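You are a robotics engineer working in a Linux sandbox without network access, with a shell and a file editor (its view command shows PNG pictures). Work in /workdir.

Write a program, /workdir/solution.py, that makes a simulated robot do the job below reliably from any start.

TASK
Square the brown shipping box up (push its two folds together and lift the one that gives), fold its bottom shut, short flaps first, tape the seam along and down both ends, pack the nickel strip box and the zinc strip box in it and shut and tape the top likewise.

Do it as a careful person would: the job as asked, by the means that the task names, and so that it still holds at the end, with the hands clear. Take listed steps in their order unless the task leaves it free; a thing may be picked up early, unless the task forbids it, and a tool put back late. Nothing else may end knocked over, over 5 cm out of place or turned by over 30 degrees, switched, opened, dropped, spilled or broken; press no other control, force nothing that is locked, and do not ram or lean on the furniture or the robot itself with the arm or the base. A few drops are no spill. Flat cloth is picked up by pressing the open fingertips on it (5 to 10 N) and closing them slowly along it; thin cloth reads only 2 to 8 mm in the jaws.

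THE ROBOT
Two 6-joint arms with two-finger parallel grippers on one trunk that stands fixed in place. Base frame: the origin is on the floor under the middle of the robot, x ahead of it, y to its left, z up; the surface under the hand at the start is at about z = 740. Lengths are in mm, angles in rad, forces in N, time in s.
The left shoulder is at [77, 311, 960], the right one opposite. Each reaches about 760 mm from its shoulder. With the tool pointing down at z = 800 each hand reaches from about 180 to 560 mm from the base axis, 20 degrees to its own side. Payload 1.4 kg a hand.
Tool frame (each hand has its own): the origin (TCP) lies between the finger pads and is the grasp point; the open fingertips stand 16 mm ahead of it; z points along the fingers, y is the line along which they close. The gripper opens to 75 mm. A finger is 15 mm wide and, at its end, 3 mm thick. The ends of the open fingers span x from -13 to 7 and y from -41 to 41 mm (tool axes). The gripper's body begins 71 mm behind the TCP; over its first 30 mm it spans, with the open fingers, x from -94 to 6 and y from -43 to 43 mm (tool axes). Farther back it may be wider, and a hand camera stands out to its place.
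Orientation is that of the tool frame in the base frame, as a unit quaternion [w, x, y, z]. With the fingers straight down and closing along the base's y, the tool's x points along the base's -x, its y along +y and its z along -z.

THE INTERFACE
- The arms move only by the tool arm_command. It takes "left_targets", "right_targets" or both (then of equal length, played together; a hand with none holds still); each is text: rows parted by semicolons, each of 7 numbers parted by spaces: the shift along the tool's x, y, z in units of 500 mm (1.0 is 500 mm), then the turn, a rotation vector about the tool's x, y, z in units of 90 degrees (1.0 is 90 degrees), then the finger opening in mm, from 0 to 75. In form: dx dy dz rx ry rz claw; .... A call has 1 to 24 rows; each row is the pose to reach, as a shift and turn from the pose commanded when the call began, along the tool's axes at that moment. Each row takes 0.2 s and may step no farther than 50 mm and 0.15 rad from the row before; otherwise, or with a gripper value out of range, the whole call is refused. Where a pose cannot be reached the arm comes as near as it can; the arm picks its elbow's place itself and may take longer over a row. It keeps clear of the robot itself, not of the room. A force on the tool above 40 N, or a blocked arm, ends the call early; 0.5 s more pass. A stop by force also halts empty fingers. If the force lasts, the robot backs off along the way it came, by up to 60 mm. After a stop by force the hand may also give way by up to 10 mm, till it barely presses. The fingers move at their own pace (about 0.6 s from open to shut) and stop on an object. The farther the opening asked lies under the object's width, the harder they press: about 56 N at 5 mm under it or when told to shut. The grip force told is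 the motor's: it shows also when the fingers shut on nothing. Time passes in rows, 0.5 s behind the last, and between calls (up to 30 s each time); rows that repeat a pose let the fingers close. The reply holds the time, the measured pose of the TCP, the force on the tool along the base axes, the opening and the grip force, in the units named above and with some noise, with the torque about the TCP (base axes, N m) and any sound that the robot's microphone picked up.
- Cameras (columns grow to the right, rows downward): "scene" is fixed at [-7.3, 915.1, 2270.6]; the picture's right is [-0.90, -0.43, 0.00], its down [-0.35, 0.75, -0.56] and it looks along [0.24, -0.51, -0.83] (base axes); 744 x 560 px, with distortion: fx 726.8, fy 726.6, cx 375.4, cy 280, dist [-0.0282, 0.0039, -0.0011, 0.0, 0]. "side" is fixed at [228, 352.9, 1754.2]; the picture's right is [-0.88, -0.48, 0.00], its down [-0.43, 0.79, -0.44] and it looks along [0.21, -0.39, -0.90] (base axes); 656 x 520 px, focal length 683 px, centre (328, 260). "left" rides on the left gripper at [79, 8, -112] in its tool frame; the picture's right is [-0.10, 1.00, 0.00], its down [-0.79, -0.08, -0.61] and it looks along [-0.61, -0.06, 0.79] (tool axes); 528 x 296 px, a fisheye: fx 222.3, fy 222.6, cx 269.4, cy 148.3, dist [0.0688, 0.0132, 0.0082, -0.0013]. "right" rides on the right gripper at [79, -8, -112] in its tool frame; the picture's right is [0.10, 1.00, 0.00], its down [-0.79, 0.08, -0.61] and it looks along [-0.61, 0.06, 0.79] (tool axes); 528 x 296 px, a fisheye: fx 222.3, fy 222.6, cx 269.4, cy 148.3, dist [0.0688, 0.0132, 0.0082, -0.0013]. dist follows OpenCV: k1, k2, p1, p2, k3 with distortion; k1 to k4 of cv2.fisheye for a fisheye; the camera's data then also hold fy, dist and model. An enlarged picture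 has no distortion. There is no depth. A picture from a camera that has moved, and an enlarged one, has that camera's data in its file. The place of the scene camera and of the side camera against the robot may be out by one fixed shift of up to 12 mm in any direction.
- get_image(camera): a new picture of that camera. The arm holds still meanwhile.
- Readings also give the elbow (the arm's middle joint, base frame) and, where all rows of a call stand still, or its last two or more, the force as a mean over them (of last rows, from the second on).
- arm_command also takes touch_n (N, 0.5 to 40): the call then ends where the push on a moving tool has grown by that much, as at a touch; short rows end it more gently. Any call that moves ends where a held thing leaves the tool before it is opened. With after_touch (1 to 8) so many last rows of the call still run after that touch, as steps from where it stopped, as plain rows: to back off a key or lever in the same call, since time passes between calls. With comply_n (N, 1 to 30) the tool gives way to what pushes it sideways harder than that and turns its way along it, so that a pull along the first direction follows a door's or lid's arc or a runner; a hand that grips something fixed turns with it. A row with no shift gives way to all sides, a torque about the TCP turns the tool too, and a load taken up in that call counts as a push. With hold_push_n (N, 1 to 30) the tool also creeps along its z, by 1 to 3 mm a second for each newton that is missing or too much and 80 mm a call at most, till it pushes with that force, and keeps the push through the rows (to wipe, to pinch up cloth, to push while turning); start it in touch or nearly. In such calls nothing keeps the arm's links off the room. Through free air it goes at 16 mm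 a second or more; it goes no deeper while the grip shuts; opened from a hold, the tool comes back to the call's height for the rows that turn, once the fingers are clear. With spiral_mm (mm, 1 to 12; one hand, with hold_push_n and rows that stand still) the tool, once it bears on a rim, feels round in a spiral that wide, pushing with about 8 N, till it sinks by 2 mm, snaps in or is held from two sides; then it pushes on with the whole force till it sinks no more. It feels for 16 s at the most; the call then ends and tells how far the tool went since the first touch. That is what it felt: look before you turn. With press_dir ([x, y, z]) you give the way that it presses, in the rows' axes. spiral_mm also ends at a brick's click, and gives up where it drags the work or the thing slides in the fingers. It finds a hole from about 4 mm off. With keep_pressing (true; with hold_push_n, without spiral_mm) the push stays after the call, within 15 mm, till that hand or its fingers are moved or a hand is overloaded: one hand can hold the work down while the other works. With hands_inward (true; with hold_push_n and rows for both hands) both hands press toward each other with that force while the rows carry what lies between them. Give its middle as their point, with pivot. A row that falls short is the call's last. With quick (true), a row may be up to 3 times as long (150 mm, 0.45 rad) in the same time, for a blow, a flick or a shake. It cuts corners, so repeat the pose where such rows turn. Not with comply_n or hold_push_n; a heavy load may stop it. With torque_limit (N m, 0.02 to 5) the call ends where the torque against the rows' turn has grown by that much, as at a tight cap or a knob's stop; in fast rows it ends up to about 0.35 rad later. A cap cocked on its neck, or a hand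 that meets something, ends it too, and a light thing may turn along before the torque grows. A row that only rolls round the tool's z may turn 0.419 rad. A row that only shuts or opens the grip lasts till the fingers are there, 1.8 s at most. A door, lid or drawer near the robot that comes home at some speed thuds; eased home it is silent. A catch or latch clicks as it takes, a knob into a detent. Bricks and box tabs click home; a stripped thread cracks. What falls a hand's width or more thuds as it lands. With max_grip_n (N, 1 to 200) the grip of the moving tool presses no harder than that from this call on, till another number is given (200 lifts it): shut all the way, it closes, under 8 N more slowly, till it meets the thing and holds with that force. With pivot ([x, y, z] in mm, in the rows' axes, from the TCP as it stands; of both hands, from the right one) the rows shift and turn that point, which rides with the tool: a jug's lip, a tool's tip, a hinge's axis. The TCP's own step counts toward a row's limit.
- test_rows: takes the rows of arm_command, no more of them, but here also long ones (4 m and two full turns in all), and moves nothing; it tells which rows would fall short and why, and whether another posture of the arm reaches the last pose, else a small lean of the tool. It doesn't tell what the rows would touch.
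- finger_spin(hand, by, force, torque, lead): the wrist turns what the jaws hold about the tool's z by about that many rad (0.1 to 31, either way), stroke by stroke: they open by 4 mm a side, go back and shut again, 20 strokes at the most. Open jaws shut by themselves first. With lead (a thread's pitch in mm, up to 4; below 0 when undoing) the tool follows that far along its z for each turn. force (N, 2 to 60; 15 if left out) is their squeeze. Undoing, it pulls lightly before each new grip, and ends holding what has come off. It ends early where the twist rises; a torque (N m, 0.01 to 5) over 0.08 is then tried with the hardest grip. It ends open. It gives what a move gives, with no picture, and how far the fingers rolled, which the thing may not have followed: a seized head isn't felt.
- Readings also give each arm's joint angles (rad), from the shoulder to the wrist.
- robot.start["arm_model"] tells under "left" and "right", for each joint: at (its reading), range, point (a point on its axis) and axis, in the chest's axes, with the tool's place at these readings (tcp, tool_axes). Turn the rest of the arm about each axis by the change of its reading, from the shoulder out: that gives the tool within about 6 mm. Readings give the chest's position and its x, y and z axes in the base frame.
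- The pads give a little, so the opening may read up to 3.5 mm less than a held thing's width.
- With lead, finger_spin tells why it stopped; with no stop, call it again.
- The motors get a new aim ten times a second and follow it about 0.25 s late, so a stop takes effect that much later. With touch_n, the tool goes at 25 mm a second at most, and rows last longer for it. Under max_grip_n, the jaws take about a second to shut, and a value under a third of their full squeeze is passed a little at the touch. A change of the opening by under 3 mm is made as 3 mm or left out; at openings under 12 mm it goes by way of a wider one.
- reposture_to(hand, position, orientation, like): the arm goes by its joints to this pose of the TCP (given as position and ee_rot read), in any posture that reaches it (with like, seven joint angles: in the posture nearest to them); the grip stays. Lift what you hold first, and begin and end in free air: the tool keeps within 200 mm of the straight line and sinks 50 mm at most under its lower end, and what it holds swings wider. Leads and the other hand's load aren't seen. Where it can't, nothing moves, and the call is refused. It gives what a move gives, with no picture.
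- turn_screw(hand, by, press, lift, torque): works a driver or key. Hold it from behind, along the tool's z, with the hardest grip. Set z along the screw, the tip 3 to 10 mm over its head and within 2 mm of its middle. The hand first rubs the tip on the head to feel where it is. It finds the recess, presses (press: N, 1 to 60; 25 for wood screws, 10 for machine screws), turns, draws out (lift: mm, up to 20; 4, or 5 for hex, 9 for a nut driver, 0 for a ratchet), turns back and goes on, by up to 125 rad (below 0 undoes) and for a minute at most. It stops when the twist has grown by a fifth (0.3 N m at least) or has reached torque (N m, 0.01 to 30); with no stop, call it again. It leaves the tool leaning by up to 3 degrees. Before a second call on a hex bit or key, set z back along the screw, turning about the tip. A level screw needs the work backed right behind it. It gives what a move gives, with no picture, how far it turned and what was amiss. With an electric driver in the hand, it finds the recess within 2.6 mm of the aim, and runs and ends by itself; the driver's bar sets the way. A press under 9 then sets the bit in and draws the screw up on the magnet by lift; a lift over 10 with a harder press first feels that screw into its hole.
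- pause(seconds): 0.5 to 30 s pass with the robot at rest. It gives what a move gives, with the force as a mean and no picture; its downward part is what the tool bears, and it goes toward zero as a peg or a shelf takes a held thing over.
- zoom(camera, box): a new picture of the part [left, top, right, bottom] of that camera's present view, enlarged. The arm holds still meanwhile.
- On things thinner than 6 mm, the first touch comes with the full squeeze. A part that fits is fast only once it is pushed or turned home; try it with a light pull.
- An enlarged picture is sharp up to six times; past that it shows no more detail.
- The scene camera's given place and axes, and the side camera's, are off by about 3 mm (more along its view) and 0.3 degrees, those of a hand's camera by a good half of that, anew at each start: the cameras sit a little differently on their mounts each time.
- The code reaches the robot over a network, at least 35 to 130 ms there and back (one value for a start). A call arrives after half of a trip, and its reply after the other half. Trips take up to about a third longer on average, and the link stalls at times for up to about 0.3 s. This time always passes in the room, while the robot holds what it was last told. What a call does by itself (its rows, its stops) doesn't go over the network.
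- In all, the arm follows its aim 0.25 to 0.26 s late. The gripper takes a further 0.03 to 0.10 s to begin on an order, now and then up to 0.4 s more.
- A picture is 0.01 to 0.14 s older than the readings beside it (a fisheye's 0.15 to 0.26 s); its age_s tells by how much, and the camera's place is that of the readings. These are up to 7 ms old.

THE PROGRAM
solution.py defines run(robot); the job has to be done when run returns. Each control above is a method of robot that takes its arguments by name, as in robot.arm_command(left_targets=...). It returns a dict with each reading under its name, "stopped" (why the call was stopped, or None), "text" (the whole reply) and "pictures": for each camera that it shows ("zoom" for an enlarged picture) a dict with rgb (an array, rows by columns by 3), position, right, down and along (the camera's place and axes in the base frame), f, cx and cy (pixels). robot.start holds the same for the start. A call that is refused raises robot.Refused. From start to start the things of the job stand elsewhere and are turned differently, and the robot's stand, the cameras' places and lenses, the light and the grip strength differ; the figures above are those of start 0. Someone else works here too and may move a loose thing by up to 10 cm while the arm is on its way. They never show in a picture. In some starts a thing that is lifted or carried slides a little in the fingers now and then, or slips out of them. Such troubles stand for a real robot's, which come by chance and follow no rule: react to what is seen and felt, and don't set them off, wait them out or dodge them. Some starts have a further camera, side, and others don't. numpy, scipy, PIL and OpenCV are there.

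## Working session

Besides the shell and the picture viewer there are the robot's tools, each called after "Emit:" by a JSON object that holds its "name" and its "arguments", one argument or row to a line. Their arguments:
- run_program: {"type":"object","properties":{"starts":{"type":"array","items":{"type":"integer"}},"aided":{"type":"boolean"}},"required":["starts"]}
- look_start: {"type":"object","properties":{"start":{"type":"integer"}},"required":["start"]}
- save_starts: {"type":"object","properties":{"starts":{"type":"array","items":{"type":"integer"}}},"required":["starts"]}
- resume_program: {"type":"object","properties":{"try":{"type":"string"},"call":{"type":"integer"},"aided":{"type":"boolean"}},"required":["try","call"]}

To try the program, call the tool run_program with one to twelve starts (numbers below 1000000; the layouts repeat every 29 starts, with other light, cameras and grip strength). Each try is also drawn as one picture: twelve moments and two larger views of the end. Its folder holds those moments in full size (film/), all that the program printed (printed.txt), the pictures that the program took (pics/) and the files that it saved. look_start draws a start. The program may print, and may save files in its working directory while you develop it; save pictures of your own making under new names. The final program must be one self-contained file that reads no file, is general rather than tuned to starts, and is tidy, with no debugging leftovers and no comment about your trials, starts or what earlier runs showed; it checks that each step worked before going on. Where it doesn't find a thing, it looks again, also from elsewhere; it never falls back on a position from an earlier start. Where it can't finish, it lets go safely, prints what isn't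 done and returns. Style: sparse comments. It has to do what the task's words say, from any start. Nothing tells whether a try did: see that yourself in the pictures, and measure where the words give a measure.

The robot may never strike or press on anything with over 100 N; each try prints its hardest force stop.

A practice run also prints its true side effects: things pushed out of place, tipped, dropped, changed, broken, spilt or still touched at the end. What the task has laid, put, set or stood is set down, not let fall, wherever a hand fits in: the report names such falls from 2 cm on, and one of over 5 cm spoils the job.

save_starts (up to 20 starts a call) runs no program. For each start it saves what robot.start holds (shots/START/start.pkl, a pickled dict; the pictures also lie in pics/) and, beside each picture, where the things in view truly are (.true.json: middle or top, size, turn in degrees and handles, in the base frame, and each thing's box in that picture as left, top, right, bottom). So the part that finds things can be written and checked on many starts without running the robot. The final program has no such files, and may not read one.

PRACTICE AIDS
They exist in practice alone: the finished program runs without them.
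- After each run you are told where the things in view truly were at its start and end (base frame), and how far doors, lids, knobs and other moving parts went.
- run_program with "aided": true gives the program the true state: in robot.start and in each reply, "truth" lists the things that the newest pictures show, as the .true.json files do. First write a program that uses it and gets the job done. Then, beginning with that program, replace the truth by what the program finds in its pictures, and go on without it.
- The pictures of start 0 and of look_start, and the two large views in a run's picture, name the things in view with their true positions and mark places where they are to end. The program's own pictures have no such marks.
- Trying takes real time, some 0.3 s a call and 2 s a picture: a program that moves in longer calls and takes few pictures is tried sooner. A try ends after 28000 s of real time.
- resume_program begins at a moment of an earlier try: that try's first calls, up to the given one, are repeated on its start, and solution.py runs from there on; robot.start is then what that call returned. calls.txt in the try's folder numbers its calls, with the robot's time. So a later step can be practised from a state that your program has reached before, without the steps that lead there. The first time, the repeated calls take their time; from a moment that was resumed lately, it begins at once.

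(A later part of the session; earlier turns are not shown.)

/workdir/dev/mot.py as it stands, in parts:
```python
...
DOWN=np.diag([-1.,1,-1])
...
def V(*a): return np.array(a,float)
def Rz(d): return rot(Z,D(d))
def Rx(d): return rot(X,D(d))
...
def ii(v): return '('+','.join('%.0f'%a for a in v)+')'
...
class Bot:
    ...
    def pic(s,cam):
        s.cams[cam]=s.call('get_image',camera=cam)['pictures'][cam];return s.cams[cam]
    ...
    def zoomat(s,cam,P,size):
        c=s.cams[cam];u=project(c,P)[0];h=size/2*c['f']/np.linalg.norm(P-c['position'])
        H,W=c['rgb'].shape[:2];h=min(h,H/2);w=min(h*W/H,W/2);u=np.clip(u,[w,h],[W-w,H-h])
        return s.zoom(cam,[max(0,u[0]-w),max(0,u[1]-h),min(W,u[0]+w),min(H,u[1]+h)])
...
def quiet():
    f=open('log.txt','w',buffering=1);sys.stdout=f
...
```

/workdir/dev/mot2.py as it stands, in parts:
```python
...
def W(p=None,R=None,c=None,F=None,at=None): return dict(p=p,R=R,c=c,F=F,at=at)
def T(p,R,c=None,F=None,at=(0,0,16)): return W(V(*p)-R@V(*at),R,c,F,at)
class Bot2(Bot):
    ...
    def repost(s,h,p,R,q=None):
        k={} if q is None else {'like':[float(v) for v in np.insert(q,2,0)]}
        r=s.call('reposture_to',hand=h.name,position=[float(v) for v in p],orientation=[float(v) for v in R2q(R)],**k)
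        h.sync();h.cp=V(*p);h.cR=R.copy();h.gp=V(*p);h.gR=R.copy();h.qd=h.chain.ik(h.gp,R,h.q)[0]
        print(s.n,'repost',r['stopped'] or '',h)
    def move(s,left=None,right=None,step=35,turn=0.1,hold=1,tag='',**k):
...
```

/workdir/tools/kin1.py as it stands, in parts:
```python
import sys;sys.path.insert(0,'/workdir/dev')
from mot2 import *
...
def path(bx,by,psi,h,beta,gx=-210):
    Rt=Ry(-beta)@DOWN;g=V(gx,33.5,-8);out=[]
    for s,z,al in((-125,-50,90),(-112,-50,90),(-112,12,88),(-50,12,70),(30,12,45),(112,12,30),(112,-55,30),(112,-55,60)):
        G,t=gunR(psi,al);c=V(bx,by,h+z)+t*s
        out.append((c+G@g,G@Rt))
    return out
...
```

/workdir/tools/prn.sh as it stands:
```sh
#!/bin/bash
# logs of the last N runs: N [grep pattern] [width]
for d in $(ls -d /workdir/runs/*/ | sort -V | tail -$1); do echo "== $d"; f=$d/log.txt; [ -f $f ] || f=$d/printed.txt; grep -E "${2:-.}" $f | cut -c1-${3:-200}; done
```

Emit:
{"name": "run_program", "arguments": {
  "starts": [12,41,70,99,128,157],
  "aided": true
}}

```text
start 12: the program ran to its end; ended at 34 s after 29 calls; force stops 0; side effects: ct carton is still touched; ct carton right is still touched; picture: runs/014_start12/film.png
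truly, at the start (base frame, mm): brown shipping box middle [350.0, -5.0, 742.0], turned -90.0 degrees; nickel strip box middle [296.0, 288.0, 758.0], turned -137.0 degrees; brown shipping box inside top [310.0, -5.0, 813.0], turned -90.0 degrees; zinc strip box middle [416.0, 156.0, 758.0], turned -145.0 degrees; brown shipping box left bottom flap middle [273.0, 25.0, 748.0], turned to 0.0 degrees (shut 90.0, open 0.0); brown shipping box front bottom flap middle [269.0, -5.0, 742.0], turned to 0.0 degrees (shut 90.0, open 0.0); brown shipping box left wall middle [350.0, 25.0, 748.0], turned to 2.0 degrees (shut 90.0, open 0.0); brown shipping box back bottom flap middle [269.0, -145.0, 751.0], turned to 0.0 degrees (shut 90.0, open 0.0); brown shipping box back wall middle [350.0, -145.0, 751.0], turned to 178.0 degrees (shut 90.0, open 0.0); brown shipping box left top flap middle [427.0, 25.0, 748.0], turned to 0.0 degrees (shut 90.0, open 0.0); brown shipping box front top flap middle [431.0, -5.0, 742.0], turned to 0.0 degrees (shut 90.0, open 0.0); brown shipping box back top flap middle [431.0, -145.0, 751.0], turned to 0.0 degrees (shut 90.0, open 0.0); red tape gun middle [389.0, -388.0, 769.0], turned 5.0 degrees; box leaflet middle [714.0, -35.0, 873.0], turned -90.0 degrees
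truly, at the end (base frame, mm): brown shipping box middle [352.0, 12.0, 750.0], turned -89.0 degrees; nickel strip box middle [296.0, 288.0, 758.0], turned -137.0 degrees; brown shipping box inside top [313.0, 17.0, 821.0], turned -89.0 degrees; zinc strip box middle [496.0, 289.0, 758.0], turned -179.0 degrees; brown shipping box right wall middle [355.0, -158.0, 765.0], turned to 2.0 degrees (shut 90.0, open 0.0); brown shipping box back wall middle [355.0, -127.0, 769.0], turned to 178.0 degrees (shut 90.0, open 0.0); brown shipping box left wall middle [352.0, 42.0, 754.0], turned to 2.0 degrees (shut 90.0, open 0.0); brown shipping box right bottom flap middle [278.0, -159.0, 765.0], turned to -0.0 degrees (shut 90.0, open 0.0); brown shipping box right top flap middle [432.0, -156.0, 765.0], turned to -0.0 degrees (shut 90.0, open 0.0); brown shipping box left bottom flap middle [274.0, 41.0, 754.0], turned to 0.0 degrees (shut 90.0, open 0.0); brown shipping box back bottom flap middle [273.0, -129.0, 769.0], turned to 0.0 degrees (shut 90.0, open 0.0); brown shipping box back top flap middle [436.0, -126.0, 769.0], turned to 0.0 degrees (shut 90.0, open 0.0); brown shipping box left top flap middle [429.0, 43.0, 753.0], turned to 0.0 degrees (shut 90.0, open 0.0); brown shipping box front bottom flap middle [271.0, 10.0, 750.0], turned to -0.0 degrees (shut 90.0, open 0.0); brown shipping box front top flap middle [433.0, 13.0, 749.0], turned to -0.0 degrees (shut 90.0, open 0.0); red tape gun middle [389.0, -388.0, 769.0], turned 5.0 degrees
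truly, parts that move: brown shipping box left bottom flap turns from 90 (shut) to 0 (open) degrees: 0 at the start, 0 to 0 on the way, 0 at the end; brown shipping box front bottom flap turns from 90 (shut) to 0 (open) degrees: 0 at the start, 0 to 0 on the way, -0 at the end; brown shipping box left wall turns from 90 (shut) to 0 (open) degrees: 2 at the start, 2 to 2 on the way, 2 at the end; brown shipping box back bottom flap turns from 90 (shut) to 0 (open) degrees: 0 at the start, 0 to 0 on the way, 0 at the end; brown shipping box back wall turns from 90 (shut) to 0 (open) degrees: 178 at the start, 178 to 178 on the way, 178 at the end; brown shipping box left top flap turns from 90 (shut) to 0 (open) degrees: 0 at the start, 0 to 0 on the way, 0 at the end; brown shipping box front top flap turns from 90 (shut) to 0 (open) degrees: 0 at the start, 0 to 0 on the way, -0 at the end; brown shipping box back top flap turns from 90 (shut) to 0 (open) degrees: 0 at the start, 0 to 0 on the way, 0 at the end

start 41: the program ran to its end; ended at 34 s after 29 calls; force stops 0; side effects: ct carton is still touched; ct carton right is still touched; picture: runs/014_start41/film.png
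truly, at the start (base frame, mm): brown shipping box middle [350.0, -5.0, 742.0], turned -90.0 degrees; nickel strip box middle [296.0, 288.0, 758.0], turned -137.0 degrees; brown shipping box inside top [310.0, -5.0, 813.0], turned -90.0 degrees; zinc strip box middle [416.0, 156.0, 758.0], turned -145.0 degrees; brown shipping box front bottom flap middle [269.0, -5.0, 742.0], turned to 0.0 degrees (shut 90.0, open 0.0); brown shipping box left bottom flap middle [273.0, 25.0, 748.0], turned to 0.0 degrees (shut 90.0, open 0.0); brown shipping box left wall middle [350.0, 25.0, 748.0], turned to 2.0 degrees (shut 90.0, open 0.0); brown shipping box back bottom flap middle [269.0, -145.0, 751.0], turned to 0.0 degrees (shut 90.0, open 0.0); brown shipping box back wall middle [350.0, -145.0, 751.0], turned to 178.0 degrees (shut 90.0, open 0.0); brown shipping box right bottom flap middle [273.0, -175.0, 744.0], turned to -0.0 degrees (shut 90.0, open 0.0); brown shipping box right wall middle [350.0, -175.0, 744.0], turned to 2.0 degrees (shut 90.0, open 0.0); brown shipping box left top flap middle [427.0, 25.0, 748.0], turned to 0.0 degrees (shut 90.0, open 0.0); brown shipping box front top flap middle [431.0, -5.0, 742.0], turned to 0.0 degrees (shut 90.0, open 0.0); brown shipping box back top flap middle [431.0, -145.0, 751.0], turned to 0.0 degrees (shut 90.0, open 0.0); brown shipping box right top flap middle [428.0, -175.0, 744.0], turned to -0.0 degrees (shut 90.0, open 0.0); red tape gun middle [389.0, -388.0, 769.0], turned 5.0 degrees
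truly, at the end (base frame, mm): brown shipping box middle [354.0, 5.0, 750.0], turned -91.0 degrees; nickel strip box middle [296.0, 288.0, 758.0], turned -137.0 degrees; brown shipping box inside top [314.0, 12.0, 821.0], turned -91.0 degrees; zinc strip box middle [496.0, 289.0, 758.0], turned -180.0 degrees; brown shipping box right wall middle [352.0, -164.0, 766.0], turned to 2.0 degrees (shut 90.0, open 0.0); brown shipping box back wall middle [352.0, -133.0, 770.0], turned to 178.0 degrees (shut 90.0, open 0.0); brown shipping box left wall middle [354.0, 36.0, 754.0], turned to 2.0 degrees (shut 90.0, open 0.0); brown shipping box right bottom flap middle [274.0, -163.0, 766.0], turned to -0.0 degrees (shut 90.0, open 0.0); brown shipping box right top flap middle [429.0, -165.0, 766.0], turned to -0.0 degrees (shut 90.0, open 0.0); brown shipping box back bottom flap middle [271.0, -132.0, 770.0], turned to 0.0 degrees (shut 90.0, open 0.0); brown shipping box left bottom flap middle [277.0, 37.0, 754.0], turned to 0.0 degrees (shut 90.0, open 0.0); brown shipping box back top flap middle [434.0, -134.0, 770.0], turned to 0.0 degrees (shut 90.0, open 0.0); brown shipping box left top flap middle [432.0, 35.0, 754.0], turned to 0.0 degrees (shut 90.0, open 0.0); brown shipping box front bottom flap middle [273.0, 6.0, 750.0], turned to 0.0 degrees (shut 90.0, open 0.0); brown shipping box front top flap middle [435.0, 4.0, 750.0], turned to 0.0 degrees (shut 90.0, open 0.0); red tape gun middle [389.0, -388.0, 769.0], turned 5.0 degrees
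truly, parts that move: brown shipping box front bottom flap turns from 90 (shut) to 0 (open) degrees: 0 at the start, 0 to 0 on the way, 0 at the end; brown shipping box left bottom flap turns from 90 (shut) to 0 (open) degrees: 0 at the start, 0 to 0 on the way, 0 at the end; brown shipping box left wall turns from 90 (shut) to 0 (open) degrees: 2 at the start, 2 to 2 on the way, 2 at the end; brown shipping box back bottom flap turns from 90 (shut) to 0 (open) degrees: 0 at the start, 0 to 0 on the way, 0 at the end; brown shipping box back wall turns from 90 (shut) to 0 (open) degrees: 178 at the start, 178 to 178 on the way, 178 at the end; brown shipping box right bottom flap turns from 90 (shut) to 0 (open) degrees: -0 at the start, -0 to -0 on the way, -0 at the end; brown shipping box right wall turns from 90 (shut) to 0 (open) degrees: 2 at the start, 2 to 2 on the way, 2 at the end; brown shipping box left top flap turns from 90 (shut) to 0 (open) degrees: 0 at the start, 0 to 0 on the way, 0 at the end

start 70: the program ran to its end; ended at 31 s after 29 calls; force stops 0; side effects: ct carton is still touched; ct carton right is still touched; picture: runs/014_start70/film.png
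truly, at the start (base frame, mm): brown shipping box middle [350.0, -5.0, 742.0], turned -90.0 degrees; nickel strip box middle [296.0, 288.0, 758.0], turned -137.0 degrees; brown shipping box inside top [310.0, -5.0, 813.0], turned -90.0 degrees; zinc strip box middle [416.0, 156.0, 758.0], turned -145.0 degrees; brown shipping box front bottom flap middle [269.0, -5.0, 742.0], turned to 0.0 degrees (shut 90.0, open 0.0); brown shipping box back bottom flap middle [269.0, -145.0, 751.0], turned to 0.0 degrees (shut 90.0, open 0.0); brown shipping box left bottom flap middle [273.0, 25.0, 748.0], turned to 0.0 degrees (shut 90.0, open 0.0); brown shipping box back wall middle [350.0, -145.0, 751.0], turned to 178.0 degrees (shut 90.0, open 0.0); brown shipping box left wall middle [350.0, 25.0, 748.0], turned to 2.0 degrees (shut 90.0, open 0.0); brown shipping box front top flap middle [431.0, -5.0, 742.0], turned to 0.0 degrees (shut 90.0, open 0.0); brown shipping box left top flap middle [427.0, 25.0, 748.0], turned to 0.0 degrees (shut 90.0, open 0.0); brown shipping box back top flap middle [431.0, -145.0, 751.0], turned to 0.0 degrees (shut 90.0, open 0.0); red tape gun middle [389.0, -388.0, 769.0], turned 5.0 degrees; box leaflet middle [714.0, -35.0, 873.0], turned -90.0 degrees
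truly, at the end (base frame, mm): brown shipping box middle [353.0, 11.0, 753.0], turned -89.0 degrees; nickel strip box middle [296.0, 288.0, 758.0], turned -137.0 degrees; brown shipping box inside top [313.0, 19.0, 824.0], turned -89.0 degrees; zinc strip box middle [494.0, 289.0, 758.0], turned -180.0 degrees; brown shipping box left wall middle [352.0, 42.0, 756.0], turned to 2.0 degrees (shut 90.0, open 0.0); brown shipping box right wall middle [357.0, -158.0, 775.0], turned to 2.0 degrees (shut 90.0, open 0.0); brown shipping box left bottom flap middle [275.0, 40.0, 756.0], turned to 0.0 degrees (shut 90.0, open 0.0); brown shipping box right bottom flap middle [279.0, -159.0, 775.0], turned to -0.0 degrees (shut 90.0, open 0.0); brown shipping box back wall middle [356.0, -127.0, 778.0], turned to 178.0 degrees (shut 90.0, open 0.0); brown shipping box left top flap middle [430.0, 44.0, 756.0], turned to 0.0 degrees (shut 90.0, open 0.0); brown shipping box front bottom flap middle [272.0, 9.0, 753.0], turned to -0.0 degrees (shut 90.0, open 0.0); brown shipping box back bottom flap middle [275.0, -129.0, 778.0], turned to 0.0 degrees (shut 90.0, open 0.0); brown shipping box back top flap middle [437.0, -125.0, 778.0], turned to 0.0 degrees (shut 90.0, open 0.0); brown shipping box front top flap middle [434.0, 13.0, 753.0], turned to -0.0 degrees (shut 90.0, open 0.0); red tape gun middle [391.0, -388.0, 769.0], turned 2.0 degrees; box leaflet middle [714.0, -35.0, 873.0], turned -90.0 degrees
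truly, parts that move: brown shipping box front bottom flap turns from 90 (shut) to 0 (open) degrees: 0 at the start, 0 to 0 on the way, -0 at the end; brown shipping box back bottom flap turns from 90 (shut) to 0 (open) degrees: 0 at the start, 0 to 0 on the way, 0 at the end; brown shipping box left bottom flap turns from 90 (shut) to 0 (open) degrees: 0 at the start, 0 to 0 on the way, 0 at the end; brown shipping box back wall turns from 90 (shut) to 0 (open) degrees: 178 at the start, 178 to 178 on the way, 178 at the end; brown shipping box left wall turns from 90 (shut) to 0 (open) degrees: 2 at the start, 2 to 2 on the way, 2 at the end; brown shipping box front top flap turns from 90 (shut) to 0 (open) degrees: 0 at the start, 0 to 0 on the way, -0 at the end; brown shipping box left top flap turns from 90 (shut) to 0 (open) degrees: 0 at the start, 0 to 0 on the way, 0 at the end; brown shipping box back top flap turns from 90 (shut) to 0 (open) degrees: 0 at the start, 0 to 0 on the way, 0 at the end

start 99: the program ran to its end; ended at 33 s after 29 calls; force stops 0; side effects: ct carton is still touched; ct carton right is still touched; picture: runs/014_start99/film.png
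truly, at the start (base frame, mm): brown shipping box middle [350.0, -5.0, 742.0], turned -90.0 degrees; nickel strip box middle [296.0, 288.0, 758.0], turned -137.0 degrees; brown shipping box inside top [310.0, -5.0, 813.0], turned -90.0 degrees; zinc strip box middle [416.0, 156.0, 758.0], turned -145.0 degrees; brown shipping box back wall middle [350.0, -145.0, 751.0], turned to 178.0 degrees (shut 90.0, open 0.0); brown shipping box back bottom flap middle [269.0, -145.0, 751.0], turned to 0.0 degrees (shut 90.0, open 0.0); brown shipping box right wall middle [350.0, -175.0, 744.0], turned to 2.0 degrees (shut 90.0, open 0.0); brown shipping box front bottom flap middle [269.0, -5.0, 742.0], turned to 0.0 degrees (shut 90.0, open 0.0); brown shipping box left wall middle [350.0, 25.0, 748.0], turned to 2.0 degrees (shut 90.0, open 0.0); brown shipping box right bottom flap middle [273.0, -175.0, 744.0], turned to -0.0 degrees (shut 90.0, open 0.0); brown shipping box back top flap middle [431.0, -145.0, 751.0], turned to 0.0 degrees (shut 90.0, open 0.0); brown shipping box left bottom flap middle [273.0, 25.0, 748.0], turned to 0.0 degrees (shut 90.0, open 0.0); brown shipping box front top flap middle [431.0, -5.0, 742.0], turned to 0.0 degrees (shut 90.0, open 0.0); brown shipping box right top flap middle [427.0, -175.0, 744.0], turned to -0.0 degrees (shut 90.0, open 0.0); brown shipping box left top flap middle [427.0, 25.0, 748.0], turned to 0.0 degrees (shut 90.0, open 0.0); red tape gun middle [389.0, -388.0, 769.0], turned 5.0 degrees
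truly, at the end (base frame, mm): brown shipping box middle [352.0, 7.0, 749.0], turned -89.0 degrees; nickel strip box middle [296.0, 288.0, 758.0], turned -137.0 degrees; brown shipping box inside top [312.0, 12.0, 821.0], turned -89.0 degrees; zinc strip box middle [492.0, 291.0, 758.0], turned -180.0 degrees; brown shipping box right wall middle [354.0, -163.0, 765.0], turned to 2.0 degrees (shut 90.0, open 0.0); brown shipping box back wall middle [354.0, -132.0, 769.0], turned to 178.0 degrees (shut 90.0, open 0.0); brown shipping box left wall middle [352.0, 37.0, 753.0], turned to 2.0 degrees (shut 90.0, open 0.0); brown shipping box right bottom flap middle [276.0, -164.0, 765.0], turned to -0.0 degrees (shut 90.0, open 0.0); brown shipping box right top flap middle [431.0, -162.0, 765.0], turned to -0.0 degrees (shut 90.0, open 0.0); brown shipping box left bottom flap middle [274.0, 36.0, 753.0], turned to 0.0 degrees (shut 90.0, open 0.0); brown shipping box back bottom flap middle [272.0, -133.0, 769.0], turned to 0.0 degrees (shut 90.0, open 0.0); brown shipping box back top flap middle [435.0, -131.0, 769.0], turned to 0.0 degrees (shut 90.0, open 0.0); brown shipping box left top flap middle [429.0, 38.0, 753.0], turned to 0.0 degrees (shut 90.0, open 0.0); brown shipping box front bottom flap middle [271.0, 6.0, 749.0], turned to -0.0 degrees (shut 90.0, open 0.0); brown shipping box front top flap middle [433.0, 7.0, 749.0], turned to 0.0 degrees (shut 90.0, open 0.0); red tape gun middle [389.0, -388.0, 769.0], turned 5.0 degrees
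truly, parts that move: brown shipping box back wall turns from 90 (shut) to 0 (open) degrees: 178 at the start, 178 to 178 on the way, 178 at the end; brown shipping box back bottom flap turns from 90 (shut) to 0 (open) degrees: 0 at the start, 0 to 0 on the way, 0 at the end; brown shipping box right wall turns from 90 (shut) to 0 (open) degrees: 2 at the start, 2 to 2 on the way, 2 at the end; brown shipping box front bottom flap turns from 90 (shut) to 0 (open) degrees: 0 at the start, 0 to 0 on the way, -0 at the end; brown shipping box left wall turns from 90 (shut) to 0 (open) degrees: 2 at the start, 2 to 2 on the way, 2 at the end; brown shipping box right bottom flap turns from 90 (shut) to 0 (open) degrees: -0 at the start, -0 to -0 on the way, -0 at the end; brown shipping box back top flap turns from 90 (shut) to 0 (open) degrees: 0 at the start, 0 to 0 on the way, 0 at the end; brown shipping box left bottom flap turns from 90 (shut) to 0 (open) degrees: 0 at the start, 0 to 0 on the way, 0 at the end

start 128: the program ran to its end; ended at 32 s after 29 calls; force stops 0; side effects: ct carton is still touched; ct carton right is still touched; picture: runs/014_start128/film.png
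truly, at the start (base frame, mm): brown shipping box middle [350.0, -5.0, 742.0], turned -90.0 degrees; nickel strip box middle [296.0, 288.0, 758.0], turned -137.0 degrees; brown shipping box inside top [310.0, -5.0, 813.0], turned -90.0 degrees; zinc strip box middle [416.0, 156.0, 758.0], turned -145.0 degrees; brown shipping box front bottom flap middle [269.0, -5.0, 742.0], turned to 0.0 degrees (shut 90.0, open 0.0); brown shipping box left bottom flap middle [273.0, 25.0, 748.0], turned to 0.0 degrees (shut 90.0, open 0.0); brown shipping box left wall middle [350.0, 25.0, 748.0], turned to 2.0 degrees (shut 90.0, open 0.0); brown shipping box back bottom flap middle [269.0, -145.0, 751.0], turned to 0.0 degrees (shut 90.0, open 0.0); brown shipping box back wall middle [350.0, -145.0, 751.0], turned to 178.0 degrees (shut 90.0, open 0.0); brown shipping box right bottom flap middle [273.0, -175.0, 744.0], turned to -0.0 degrees (shut 90.0, open 0.0); brown shipping box right wall middle [350.0, -175.0, 744.0], turned to 2.0 degrees (shut 90.0, open 0.0); brown shipping box left top flap middle [427.0, 25.0, 748.0], turned to 0.0 degrees (shut 90.0, open 0.0); brown shipping box front top flap middle [431.0, -5.0, 742.0], turned to 0.0 degrees (shut 90.0, open 0.0); brown shipping box back top flap middle [431.0, -145.0, 751.0], turned to 0.0 degrees (shut 90.0, open 0.0); brown shipping box right top flap middle [428.0, -175.0, 744.0], turned to -0.0 degrees (shut 90.0, open 0.0); red tape gun middle [389.0, -388.0, 769.0], turned 5.0 degrees
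truly, at the end (base frame, mm): brown shipping box middle [351.0, 6.0, 749.0], turned -89.0 degrees; nickel strip box middle [296.0, 288.0, 758.0], turned -137.0 degrees; brown shipping box inside top [311.0, 11.0, 820.0], turned -89.0 degrees; zinc strip box middle [497.0, 290.0, 758.0], turned -179.0 degrees; brown shipping box right wall middle [353.0, -164.0, 763.0], turned to 2.0 degrees (shut 90.0, open 0.0); brown shipping box back wall middle [352.0, -133.0, 767.0], turned to 178.0 degrees (shut 90.0, open 0.0); brown shipping box left wall middle [351.0, 37.0, 753.0], turned to 2.0 degrees (shut 90.0, open 0.0); brown shipping box right bottom flap middle [275.0, -164.0, 763.0], turned to -0.0 degrees (shut 90.0, open 0.0); brown shipping box back bottom flap middle [271.0, -134.0, 767.0], turned to 0.0 degrees (shut 90.0, open 0.0); brown shipping box left bottom flap middle [273.0, 36.0, 753.0], turned to 0.0 degrees (shut 90.0, open 0.0); brown shipping box back top flap middle [434.0, -132.0, 767.0], turned to 0.0 degrees (shut 90.0, open 0.0); brown shipping box left top flap middle [428.0, 37.0, 753.0], turned to 0.0 degrees (shut 90.0, open 0.0); brown shipping box front bottom flap middle [270.0, 5.0, 749.0], turned to -0.0 degrees (shut 90.0, open 0.0); brown shipping box front top flap middle [432.0, 7.0, 749.0], turned to 0.1 degrees (shut 90.0, open 0.0); red tape gun middle [389.0, -388.0, 769.0], turned 5.0 degrees; box leaflet middle [714.0, -35.0, 873.0], turned -90.0 degrees
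truly, parts that move: brown shipping box front bottom flap turns from 90 (shut) to 0 (open) degrees: 0 at the start, 0 to 0 on the way, -0 at the end; brown shipping box left bottom flap turns from 90 (shut) to 0 (open) degrees: 0 at the start, 0 to 0 on the way, 0 at the end; brown shipping box left wall turns from 90 (shut) to 0 (open) degrees: 2 at the start, 2 to 2 on the way, 2 at the end; brown shipping box back bottom flap turns from 90 (shut) to 0 (open) degrees: 0 at the start, 0 to 0 on the way, 0 at the end; brown shipping box back wall turns from 90 (shut) to 0 (open) degrees: 178 at the start, 178 to 178 on the way, 178 at the end; brown shipping box right bottom flap turns from 90 (shut) to 0 (open) degrees: -0 at the start, -0 to -0 on the way, -0 at the end; brown shipping box right wall turns from 90 (shut) to 0 (open) degrees: 2 at the start, 2 to 2 on the way, 2 at the end; brown shipping box left top flap turns from 90 (shut) to 0 (open) degrees: 0 at the start, 0 to 0 on the way, 0 at the end

start 157: the program ran to its end; ended at 25 s after 19 calls; force stops 0; side effects: ct carton is still touched; ct carton right is still touched; ct carton back is still touched; picture: runs/014_start157/film.png
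truly, at the start (base frame, mm): brown shipping box middle [350.0, -5.0, 742.0], turned -90.0 degrees; nickel strip box middle [296.0, 288.0, 758.0], turned -137.0 degrees; brown shipping box inside top [310.0, -5.0, 813.0], turned -90.0 degrees; zinc strip box middle [416.0, 156.0, 758.0], turned -145.0 degrees; brown shipping box back bottom flap middle [269.0, -145.0, 751.0], turned to 0.0 degrees (shut 90.0, open 0.0); brown shipping box front bottom flap middle [269.0, -5.0, 742.0], turned to 0.0 degrees (shut 90.0, open 0.0); brown shipping box left bottom flap middle [273.0, 25.0, 748.0], turned to 0.0 degrees (shut 90.0, open 0.0); brown shipping box back wall middle [350.0, -145.0, 751.0], turned to 178.0 degrees (shut 90.0, open 0.0); brown shipping box right bottom flap middle [273.0, -175.0, 744.0], turned to -0.0 degrees (shut 90.0, open 0.0); brown shipping box left wall middle [350.0, 25.0, 748.0], turned to 2.0 degrees (shut 90.0, open 0.0); brown shipping box right wall middle [350.0, -175.0, 744.0], turned to 2.0 degrees (shut 90.0, open 0.0); brown shipping box back top flap middle [431.0, -145.0, 751.0], turned to 0.0 degrees (shut 90.0, open 0.0); brown shipping box front top flap middle [431.0, -5.0, 742.0], turned to 0.0 degrees (shut 90.0, open 0.0); brown shipping box left top flap middle [427.0, 25.0, 748.0], turned to 0.0 degrees (shut 90.0, open 0.0); brown shipping box right top flap middle [427.0, -175.0, 744.0], turned to -0.0 degrees (shut 90.0, open 0.0); red tape gun middle [389.0, -388.0, 769.0], turned 5.0 degrees
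truly, at the end (base frame, mm): brown shipping box middle [350.0, 7.0, 742.0], turned -89.0 degrees; nickel strip box middle [296.0, 288.0, 758.0], turned -137.0 degrees; brown shipping box inside top [310.0, 6.0, 813.0], turned -89.0 degrees; zinc strip box middle [496.0, 289.0, 758.0], turned -179.0 degrees; brown shipping box left wall middle [349.0, 39.0, 762.0], turned to 13.3 degrees (shut 90.0, open 0.0); brown shipping box right wall middle [354.0, -162.0, 758.0], turned to 13.3 degrees (shut 90.0, open 0.0); brown shipping box left bottom flap middle [272.0, 37.0, 762.0], turned to 0.0 degrees (shut 90.0, open 0.0); brown shipping box back wall middle [353.0, -129.0, 778.0], turned to 166.7 degrees (shut 90.0, open 0.0); brown shipping box right bottom flap middle [277.0, -164.0, 758.0], turned to -0.0 degrees (shut 90.0, open 0.0); brown shipping box left top flap middle [426.0, 41.0, 762.0], turned to 0.0 degrees (shut 90.0, open 0.0); brown shipping box front bottom flap middle [269.0, 5.0, 742.0], turned to 0.0 degrees (shut 90.0, open 0.0); brown shipping box back bottom flap middle [272.0, -131.0, 778.0], turned to 0.0 degrees (shut 90.0, open 0.0); brown shipping box back top flap middle [435.0, -127.0, 778.0], turned to 0.0 degrees (shut 90.0, open 0.0); brown shipping box front top flap middle [431.0, 9.0, 742.0], turned to 0.0 degrees (shut 90.0, open 0.0); red tape gun middle [392.0, -387.0, 769.0], turned 2.0 degrees; box leaflet middle [714.0, -35.0, 873.0], turned -90.0 degrees
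truly, parts that move: brown shipping box back bottom flap turns from 90 (shut) to 0 (open) degrees: 0 at the start, 0 to 0 on the way, 0 at the end; brown shipping box front bottom flap turns from 90 (shut) to 0 (open) degrees: 0 at the start, 0 to 0 on the way, 0 at the end; brown shipping box left bottom flap turns from 90 (shut) to 0 (open) degrees: 0 at the start, 0 to 0 on the way, 0 at the end; brown shipping box back wall turns from 90 (shut) to 0 (open) degrees: 178 at the start, 166.7 to 178 on the way, 166.7 at the end; brown shipping box right bottom flap turns from 90 (shut) to 0 (open) degrees: -0 at the start, -0 to -0 on the way, -0 at the end; brown shipping box left wall turns from 90 (shut) to 0 (open) degrees: 2 at the start, 2 to 13.3 on the way, 13.3 at the end; brown shipping box right wall turns from 90 (shut) to 0 (open) degrees: 2 at the start, 2 to 13.3 on the way, 13.3 at the end; brown shipping box back top flap turns from 90 (shut) to 0 (open) degrees: 0 at the start, 0 to 0 on the way, 0 at the end
```

```bash
cd /workdir && tools/prn.sh 6 'VARI|table|wall|^[1-9][0-9] ' 220 | sed -e 's/B l0.*\[/[/' -e 's/ q([^)]*)//g'
```

```text
== /workdir/runs/014_start12/
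VARIANT -30 25 75
10  l p(337,122,754) e(-13,7,-2) eR(1,3,0) f(1,3,8) gap0 r p(340,-233,770) e(-10,-0,-2) eR(-0,2,-0) f(1,-1,5) gap75  
table 739.5859484948568 740.1944605433791
11  r p(346,-210,772) e(-4,-4,-1) eR(-1,1,-0) f(3,-2,-1) gap75  
12  l p(336,120,755) e(-14,5,-1) eR(1,3,0) f(3,10,10) gap0 r p(347,-195,776) e(-3,11,3) eR(3,1,0) f(2,-5,-1) gap75  
   A wall 2/nan [351.0, 12.0, 742.0] -90.0 0
14  r p(349,-194,799) e(-1,11,1) eR(3,0,0) f(-0,-5,-3) gap75  
   A wall 2/nan [352.0, 12.0, 748.0] -89.0 4
16  l p(336,119,755) e(-14,4,-0) eR(1,3,0) f(1,16,11) gap0 r p(349,-193,800) e(-1,13,2) eR(3,0,0) f(-1,-8,-2) gap75  
   A wall 2/nan [352.0, 12.0, 749.0] -89.0 4
18  l p(336,118,756) e(-14,4,-0) eR(0,3,0) f(1,19,11) gap0 r p(350,-192,801) e(-0,14,3) eR(3,0,0) f(1,-12,-2) gap75  
   A wall 2/nan [352.0, 12.0, 749.0] -89.0 4
20  l p(336,118,756) e(-14,3,0) eR(0,4,-0) f(1,24,10) gap0 r p(350,-190,802) e(-0,15,4) eR(4,0,0) f(-1,-16,-2) gap75  
   A wall 2/nan [352.0, 12.0, 749.0] -89.0 4
22  l p(336,118,756) e(-14,2,0) eR(0,4,-0) f(2,26,10) gap0 r p(350,-190,802) e(-0,16,5) eR(4,0,0) f(0,-20,-2) gap75  
   A wall 2/nan [352.0, 12.0, 749.0] -89.0 4
24  l p(335,117,756) e(-15,2,1) eR(-0,4,-0) f(2,29,12) gap0 r p(350,-189,803) e(0,17,5) eR(4,0,0) f(0,-21,-1) gap75  
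   A wall 2/nan [352.0, 12.0, 749.0] -89.0 4
26  l p(335,116,757) e(-15,1,1) eR(-0,4,-0) f(3,33,12) gap0 r p(350,-188,804) e(0,18,6) eR(4,0,0) f(0,-25,-1) gap75  
   A wall 2/nan [352.0, 12.0, 749.0] -89.0 4
28  l p(335,116,757) e(-15,0,1) eR(-0,4,-0) f(1,33,6) gap0 r p(351,-187,804) e(1,19,7) eR(4,0,0) f(-0,-28,-1) gap75  
   A wall 2/nan [352.0, 12.0, 750.0] -89.0 4
== /workdir/runs/014_start41/
VARIANT -55 25 75
10  l p(343,121,750) e(-7,1,-1) eR(0,3,0) f(-4,4,7) gap0 r p(341,-232,770) e(-9,0,-2) eR(0,2,-0) f(1,-2,8) gap75  
table 739.6340518944111 741.1152815155506
11  r p(345,-211,771) e(-5,-5,-2) eR(-1,1,-0) f(3,-5,3) gap75  
12  l p(343,120,751) e(-7,-0,-1) eR(-0,3,0) f(-4,6,4) gap0 r p(346,-198,774) e(-4,7,1) eR(2,1,0) f(3,-7,-1) gap75  
   A wall 2/2 [351.0, 7.0, 742.0] -90.0 0
14  r p(350,-198,798) e(-0,8,0) eR(2,1,0) f(-0,-7,-3) gap75  
   A wall 2/2 [352.0, 7.0, 748.0] -89.0 4
16  l p(352,118,751) e(2,-2,-0) eR(-0,0,0) f(-2,13,4) gap0 r p(349,-197,799) e(-1,9,1) eR(2,1,0) f(0,-12,-2) gap75  
   A wall 2/2 [352.0, 7.0, 749.0] -89.0 4
18  l p(352,118,752) e(2,-2,0) eR(-1,0,-0) f(-3,16,5) gap0 r p(349,-196,800) e(-1,10,2) eR(2,1,0) f(-1,-14,-2) gap75  
   A wall 2/2 [352.0, 7.0, 749.0] -89.0 4
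20  l p(353,117,752) e(3,-3,1) eR(-1,0,-0) f(-2,19,4) gap0 r p(348,-195,801) e(-2,11,3) eR(2,1,0) f(-0,-18,-2) gap75  
   A wall 2/2 [352.0, 6.0, 749.0] -90.0 4
22  l p(352,117,752) e(2,-3,1) eR(-1,0,-0) f(-1,22,3) gap0 r p(347,-194,802) e(-3,12,4) eR(3,1,0) f(-0,-20,-2) gap75  
   A wall 2/2 [353.0, 6.0, 750.0] -90.0 4
24  l p(352,117,752) e(2,-3,1) eR(-1,0,-0) f(-3,24,4) gap0 r p(347,-193,804) e(-3,13,6) eR(3,1,0) f(1,-23,-0) gap75  
   A wall 2/2 [354.0, 6.0, 750.0] -90.0 5
26  l p(352,116,752) e(2,-4,1) eR(-1,0,-0) f(-2,26,3) gap0 r p(347,-192,804) e(-3,13,6) eR(3,1,0) f(1,-25,-1) gap75  
   A wall 2/2 [354.0, 6.0, 750.0] -91.0 5
28  l p(354,118,750) e(4,-2,-1) eR(-0,-0,0) f(0,1,1) gap0 r p(346,-200,801) e(-4,6,3) eR(1,2,0) f(1,-4,-1) gap75 stopped in row 3 (right hand): the arm was blocked; the commanded p
   A wall 2/2 [354.0, 5.0, 750.0] -91.0 5
== /workdir/runs/014_start70/
VARIANT -30 35 0
10  l p(336,120,754) e(-14,5,-2) eR(1,3,0) f(0,3,7) gap0 r p(349,-267,758) e(-1,2,3) eR(0,-0,0) f(-2,-0,9) gap0  
table 744.7204777518408 740.1911836963429
11  r p(346,-243,757) e(-4,-1,-4) eR(0,1,0) f(3,-2,-2) gap0  
12  l p(335,119,755) e(-15,4,-1) eR(1,3,0) f(0,10,10) gap0 r p(344,-237,760) e(-6,5,-1) eR(1,1,-0) f(3,-8,-3) gap0  
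   A wall 2/nan [350.0, 10.0, 743.0] -90.0 1
14  r p(348,-236,787) e(-2,6,1) eR(2,1,-0) f(-0,-6,-2) gap0  
   A wall 2/nan [352.0, 11.0, 751.0] -89.0 5
16  l p(335,118,755) e(-15,3,-0) eR(1,3,0) f(0,16,11) gap0 r p(349,-235,788) e(-1,8,2) eR(2,1,-0) f(-0,-10,-2) gap0  
   A wall 2/nan [352.0, 11.0, 751.0] -89.0 5
18  l p(335,118,756) e(-15,3,-0) eR(1,3,0) f(-2,20,9) gap0 r p(349,-233,790) e(-1,9,4) eR(2,1,-0) f(-1,-14,-1) gap0  
   A wall 2/nan [352.0, 11.0, 751.0] -89.0 6
20  l p(334,117,756) e(-16,2,0) eR(0,3,0) f(-0,22,9) gap0 r p(350,-232,792) e(-0,11,6) eR(3,1,-0) f(0,-18,-1) gap0  
   A wall 2/nan [352.0, 11.0, 752.0] -89.0 6
22  l p(334,116,756) e(-16,1,0) eR(0,3,-0) f(0,26,9) gap0 r p(351,-230,793) e(1,12,7) eR(3,0,-0) f(1,-21,-0) gap0  
   A wall 2/nan [353.0, 11.0, 753.0] -89.0 6
24  l p(334,116,756) e(-16,1,1) eR(-0,4,-0) f(0,27,7) gap0 r p(351,-230,794) e(1,13,8) eR(3,1,-0) f(1,-24,0) gap0  
   A wall 2/nan [353.0, 11.0, 753.0] -89.0 6
26  l p(334,115,757) e(-16,0,1) eR(-0,4,-0) f(-2,30,7) gap0 r p(351,-229,794) e(1,13,9) eR(3,0,-0) f(1,-26,1) gap0  
   A wall 2/nan [353.0, 11.0, 753.0] -89.0 6
28  l p(334,114,757) e(-16,-1,1) eR(-0,4,-0) f(-2,34,7) gap0 r p(352,-228,795) e(2,14,9) eR(4,0,-0) f(1,-31,0) gap0  
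   A wall 2/nan [353.0, 11.0, 753.0] -89.0 7
== /workdir/runs/014_start99/
VARIANT -45 25 75
10  l p(336,122,752) e(-14,3,-1) eR(1,3,0) f(-2,3,6) gap0 r p(340,-233,770) e(-10,-0,-3) eR(-0,2,-0) f(1,-2,7) gap75  
table 739.3903726173659 740.8277380168283
11  r p(343,-215,771) e(-7,-9,-2) eR(-2,2,-0) f(3,-5,2) gap75  
12  l p(336,120,752) e(-14,2,-1) eR(0,3,0) f(-2,9,7) gap0 r p(346,-197,775) e(-4,8,2) eR(2,1,0) f(2,-6,-1) gap75  
   A wall 2/2 [351.0, 9.0, 742.0] -90.0 0
14  r p(350,-196,799) e(0,9,1) eR(2,0,0) f(-0,-6,-3) gap75  
   A wall 2/2 [352.0, 9.0, 749.0] -89.0 4
16  l p(339,118,753) e(-11,0,-0) eR(-0,2,-0) f(-1,13,6) gap0 r p(351,-196,800) e(1,10,2) eR(2,0,0) f(1,-12,-2) gap75  
   A wall 2/2 [352.0, 8.0, 749.0] -89.0 4
18  l p(341,118,753) e(-9,-1,-0) eR(-1,2,-0) f(-1,17,6) gap0 r p(350,-195,800) e(-0,11,2) eR(3,1,0) f(-0,-14,-2) gap75  
   A wall 2/2 [352.0, 8.0, 749.0] -89.0 4
20  l p(341,117,754) e(-9,-1,0) eR(-1,2,-0) f(-2,20,5) gap0 r p(349,-194,801) e(-1,12,3) eR(3,1,0) f(1,-18,-2) gap75  
   A wall 2/2 [352.0, 8.0, 749.0] -89.0 4
22  l p(340,116,754) e(-10,-2,1) eR(-1,2,-0) f(-2,22,4) gap0 r p(349,-193,801) e(-1,13,3) eR(3,1,0) f(2,-22,-0) gap75  
   A wall 2/2 [352.0, 7.0, 749.0] -89.0 4
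24  l p(340,116,754) e(-10,-2,1) eR(-1,2,-0) f(-2,26,5) gap0 r p(349,-192,802) e(-1,14,4) eR(3,1,0) f(1,-23,-1) gap75  
   A wall 2/2 [352.0, 7.0, 749.0] -89.0 4
26  l p(340,115,754) e(-10,-3,1) eR(-1,2,-0) f(-2,28,5) gap0 r p(349,-192,802) e(-1,14,5) eR(3,1,0) f(0,-26,-1) gap75  
   A wall 2/2 [352.0, 7.0, 749.0] -89.0 4
28  l p(342,118,752) e(-8,-0,-1) eR(-0,2,0) f(0,1,1) gap0 r p(349,-199,800) e(-1,7,2) eR(2,1,0) f(0,-1,0) gap75 stopped in row 3 (right hand): the arm was blocked; the commanded p
   A wall 2/2 [352.0, 7.0, 749.0] -89.0 4
== /workdir/runs/014_start128/
VARIANT -45 10 75
10  l p(337,122,752) e(-13,4,-1) eR(1,3,-0) f(-1,4,8) gap0 r p(340,-226,760) e(-10,-1,-4) eR(-0,2,0) f(0,-1,3) gap75  
table 738.2152757728271 740.7991125488097
11  r p(350,-200,764) e(0,-1,0) eR(0,0,0) f(-4,-1,1) gap75  
12  l p(337,121,753) e(-13,2,-1) eR(0,3,0) f(-0,9,7) gap0 r p(353,-187,766) e(3,12,2) eR(3,-0,-0) f(-4,-7,0) gap75  
   A wall 2/2 [348.0, 9.0, 742.0] -88.0 0
14  r p(352,-187,788) e(2,12,-0) eR(3,-0,0) f(0,-5,-3) gap75  
   A wall 2/2 [348.0, 10.0, 748.0] -88.0 3
16  l p(342,118,753) e(-8,0,-0) eR(-0,2,-0) f(-1,12,5) gap0 r p(350,-187,789) e(0,12,0) eR(3,0,0) f(-0,-11,-1) gap75  
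   A wall 2/2 [349.0, 8.0, 748.0] -89.0 4
18  l p(343,118,753) e(-7,-1,-0) eR(-0,2,-0) f(-1,16,6) gap0 r p(350,-186,790) e(-0,13,1) eR(3,0,-0) f(-1,-15,-1) gap75  
   A wall 2/2 [349.0, 8.0, 748.0] -89.0 4
20  l p(343,117,754) e(-7,-2,0) eR(-1,2,-0) f(-2,19,5) gap0 r p(350,-185,790) e(0,14,1) eR(3,0,0) f(-1,-18,-2) gap75  
   A wall 2/2 [349.0, 7.0, 748.0] -89.0 4
22  l p(345,116,754) e(-5,-3,0) eR(-1,1,-0) f(1,23,4) gap0 r p(350,-184,790) e(-0,14,2) eR(3,0,0) f(0,-21,-1) gap75  
   A wall 2/2 [350.0, 7.0, 749.0] -89.0 4
24  l p(345,115,754) e(-5,-3,1) eR(-1,1,-0) f(-2,26,6) gap0 r p(350,-184,790) e(0,15,2) eR(3,0,0) f(-0,-25,-1) gap75  
   A wall 2/2 [351.0, 7.0, 749.0] -89.0 4
26  l p(344,115,754) e(-6,-3,1) eR(-1,1,-0) f(-1,27,5) gap0 r p(350,-183,790) e(0,16,2) eR(3,0,0) f(-1,-27,-0) gap75  
   A wall 2/2 [351.0, 6.0, 749.0] -89.0 4
28  l p(346,118,752) e(-4,-1,-1) eR(-0,1,0) f(-0,2,-1) gap0 r p(349,-190,789) e(-1,9,0) eR(2,1,-0) f(0,-3,-0) gap75 stopped in row 3 (right hand): the arm was blocked; the comma
   A wall 2/2 [351.0, 6.0, 749.0] -89.0 4
== /workdir/runs/014_start157/
VARIANT -45 35 0
10  l p(339,121,752) e(-11,3,-1) eR(1,3,-0) f(-0,3,5) gap0 r p(351,-269,758) e(1,0,2) eR(0,-1,0) f(-1,-0,7) gap0  
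table 744.503662234663 740.9143818886148
11  r p(346,-242,758) e(-4,-0,-3) eR(0,1,-0) f(4,-2,-2) gap0  
12  l p(338,120,753) e(-12,2,-1) eR(1,3,0) f(-0,10,8) gap0 r p(346,-239,759) e(-4,3,-2) eR(1,1,-0) f(3,-9,-2) gap0  
   A wall 2/2 [349.0, 9.0, 742.0] -90.0 0
14  r p(350,-238,786) e(-0,4,0) eR(1,1,-0) f(-1,-8,-3) gap0  
   A wall 2/2 [349.0, 9.0, 750.0] -89.0 4
16  l p(341,119,753) e(-9,0,-0) eR(0,2,-0) f(-1,13,7) gap0 r p(350,-237,787) e(0,5,2) eR(1,0,-0) f(-0,-13,0) gap0  
   A wall 2/2 [349.0, 9.0, 750.0] -89.0 5
18  l p(342,117,754) e(-8,-2,0) eR(-1,2,-0) f(-1,15,6) gap0 r p(351,-235,790) e(1,7,4) eR(2,0,-0) f(-0,-15,1) gap0  
   A wall 13/13 [350.0, 7.0, 742.0] -89.0 0
```

```bash
cd /workdir && cat > solution.py <<'EOF'
import sys;sys.path.insert(0,'/workdir/dev')
from mot2 import *
def tipz(h): return h.p+16*h.R[:,2]
def run(robot):
    quiet();b=Bot2(robot);L,R=b.L,b.R;b.verbose=False
    b.repost(R,V(300,-380,950),DOWN)
    Rg=Rz(35)@DOWN
    b.repost(L,V(416,156,900),Rg)
    b.move(left=W((416,156,760),Rg,75),step=20)
    b.move(left=W(c=0),hold=3)
    b.move(left=[W((416,156,800)),W((500,290,800),DOWN),W((500,290,760))],step=20)
    b.move(left=W(c=75),hold=3)
    b.move(left=W((480,280,880)))
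    b.pic('side')
    def look():
        b.zoomat('side',V(350,-70,780),400);return b.truth['box left wall']['now']
    for tl,tr,dz in [(-45,40,d) for d in (0,2,4,6,8)]+[(-36,40,d) for d in (2,4,6)]+[(-55,40,d) for d in (2,4,6)]:
        RL=Rx(tl)@DOWN;RR=Rx(tr)@DOWN
        c=b.truth['box']['centre'];x=c[0];y=c[1]
        b.move(left=T((x+5,y+106,790),RL,0,0*Z),right=T((x,y-256,790),RR,0,0*Z))
        b.move(left=T((x+5,y+106,742),RL,0,-2*Z),right=T((x,y-256,742),RR,0,-2*Z),step=15,hold=2)
        zt=tipz(R)[2];zc=zt+dz;yy=y-250
        b.move(right=T((x,yy,zc+3),RR,0,0*Z))
        zg=zc+3
        for k in range(4):
            zg+=zc-tipz(R)[2];yy+=1.5;b.move(right=T((x,yy,zg),RR))
        z1=tipz(R)[2]-zt
        b.move(right=T((x,y-232,zg),RR),step=4)
        b.move(right=W(F=(0,8,0)),left=W(F=(0,-6,-2)))
        z2=tipz(R)[2]-zt;d=tipz(L)[1]-tipz(R)[1]
        b.move(right=T((x,y-232,zg+22),RR),step=5)
        for f in (12,16,20,24,28):
            r=b.move(left=W(F=(0,-f,-2)),right=W(F=(0,f,-f*.1)),hold=1)
            a=look()
            if r['stopped'] or a>5: break
        print('RES',tl,tr,dz,'table %.1f z %.1f %.1f dist %.1f'%(zt,z1,z2,d),'f',f,ii(R.f),'angle',a,'tilt',b.truth['box']['tilt'],r['stopped'])
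        b.move(left=W(F=(0,-6,-2)),right=W(F=(0,8,0)))
        b.move(right=T((x,y-232,zg),RR),step=8)
        b.move(left=T((x+5,y+115,750),RL,0,0*Z),right=T((x,y-256,750),RR,0,0*Z))
        b.move(left=T((x+5,y+115,800),RL),right=T((x,y-256,800),RR))
        a=look();print('   after',a)
        if a>2.05:
            b.move(right=[T((x,y-120,800),RR),T((x,y-120,752),RR,F=-8*Z)],hold=4);a0=look()
            b.move(right=T((x,y-120,800),RR,F=0*Z));print('   flattened',a0,look())
EOF
```

```text
(no output)
```

Emit:
{"name": "run_program", "arguments": {
  "starts": [12],
  "aided": true
}}

```text
start 12: the program ran to its end; ended at 319 s after 279 calls; force stops 0; side effects: none; picture: runs/015_start12/film.png
truly, at the start (base frame, mm): brown shipping box middle [350.0, -5.0, 742.0], turned -90.0 degrees; nickel strip box middle [296.0, 288.0, 758.0], turned -137.0 degrees; brown shipping box inside top [310.0, -5.0, 813.0], turned -90.0 degrees; zinc strip box middle [416.0, 156.0, 758.0], turned -145.0 degrees; brown shipping box left bottom flap middle [273.0, 25.0, 748.0], turned to 0.0 degrees (shut 90.0, open 0.0); brown shipping box front bottom flap middle [269.0, -5.0, 742.0], turned to 0.0 degrees (shut 90.0, open 0.0); brown shipping box left wall middle [350.0, 25.0, 748.0], turned to 2.0 degrees (shut 90.0, open 0.0); brown shipping box back bottom flap middle [269.0, -145.0, 751.0], turned to 0.0 degrees (shut 90.0, open 0.0); brown shipping box back wall middle [350.0, -145.0, 751.0], turned to 178.0 degrees (shut 90.0, open 0.0); brown shipping box left top flap middle [427.0, 25.0, 748.0], turned to 0.0 degrees (shut 90.0, open 0.0); brown shipping box front top flap middle [431.0, -5.0, 742.0], turned to 0.0 degrees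 (shut 90.0, open 0.0); brown shipping box back top flap middle [431.0, -145.0, 751.0], turned to 0.0 degrees (shut 90.0, open 0.0); red tape gun middle [389.0, -388.0, 769.0], turned 5.0 degrees; box leaflet middle [714.0, -35.0, 873.0], turned -90.0 degrees
truly, at the end (base frame, mm): brown shipping box middle [381.0, 27.0, 742.0], turned -95.0 degrees; nickel strip box middle [296.0, 288.0, 758.0], turned -137.0 degrees; brown shipping box inside top [342.0, 31.0, 813.0], turned -95.0 degrees; zinc strip box middle [495.0, 289.0, 758.0], turned -180.0 degrees; brown shipping box left bottom flap middle [307.0, 67.0, 766.0], turned to 0.1 degrees (shut 90.0, open 0.0); brown shipping box left wall middle [385.0, 60.0, 766.0], turned to 16.6 degrees (shut 90.0, open 0.0); brown shipping box front bottom flap middle [300.0, 34.0, 742.0], turned to 0.3 degrees (shut 90.0, open 0.0); brown shipping box right wall middle [365.0, -140.0, 762.0], turned to 16.6 degrees (shut 90.0, open 0.0); brown shipping box right bottom flap middle [288.0, -133.0, 762.0], turned to -0.0 degrees (shut 90.0, open 0.0); brown shipping box back wall middle [369.0, -107.0, 786.0], turned to 163.4 degrees (shut 90.0, open 0.0); brown shipping box left top flap middle [462.0, 53.0, 766.0], turned to 0.1 degrees (shut 90.0, open 0.0); brown shipping box back bottom flap middle [288.0, -99.0, 786.0], turned to 0.2 degrees (shut 90.0, open 0.0); brown shipping box front top flap middle [462.0, 19.0, 742.0], turned to 0.9 degrees (shut 90.0, open 0.0); brown shipping box back top flap middle [450.0, -114.0, 786.0], turned to 0.1 degrees (shut 90.0, open 0.0); red tape gun middle [424.0, -482.0, 769.0], turned -18.0 degrees; box leaflet middle [714.0, -35.0, 873.0], turned -90.0 degrees
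truly, parts that move: brown shipping box left bottom flap turns from 90 (shut) to 0 (open) degrees: 0 at the start, 0 to 0.1 on the way, 0.1 at the end; brown shipping box front bottom flap turns from 90 (shut) to 0 (open) degrees: 0 at the start, 0 to 0.3 on the way, 0.3 at the end; brown shipping box left wall turns from 90 (shut) to 0 (open) degrees: 2 at the start, 2 to 47.8 on the way, 16.6 at the end; brown shipping box back bottom flap turns from 90 (shut) to 0 (open) degrees: 0 at the start, 0 to 0.2 on the way, 0.2 at the end; brown shipping box back wall turns from 90 (shut) to 0 (open) degrees: 178 at the start, 132.2 to 178 on the way, 163.4 at the end; brown shipping box left top flap turns from 90 (shut) to 0 (open) degrees: 0 at the start, 0 to 0.1 on the way, 0.1 at the end; brown shipping box front top flap turns from 90 (shut) to 0 (open) degrees: 0 at the start, 0 to 1.3 on the way, 0.9 at the end; brown shipping box back top flap turns from 90 (shut) to 0 (open) degrees: 0 at the start, 0 to 0.1 on the way, 0.1 at the end
```

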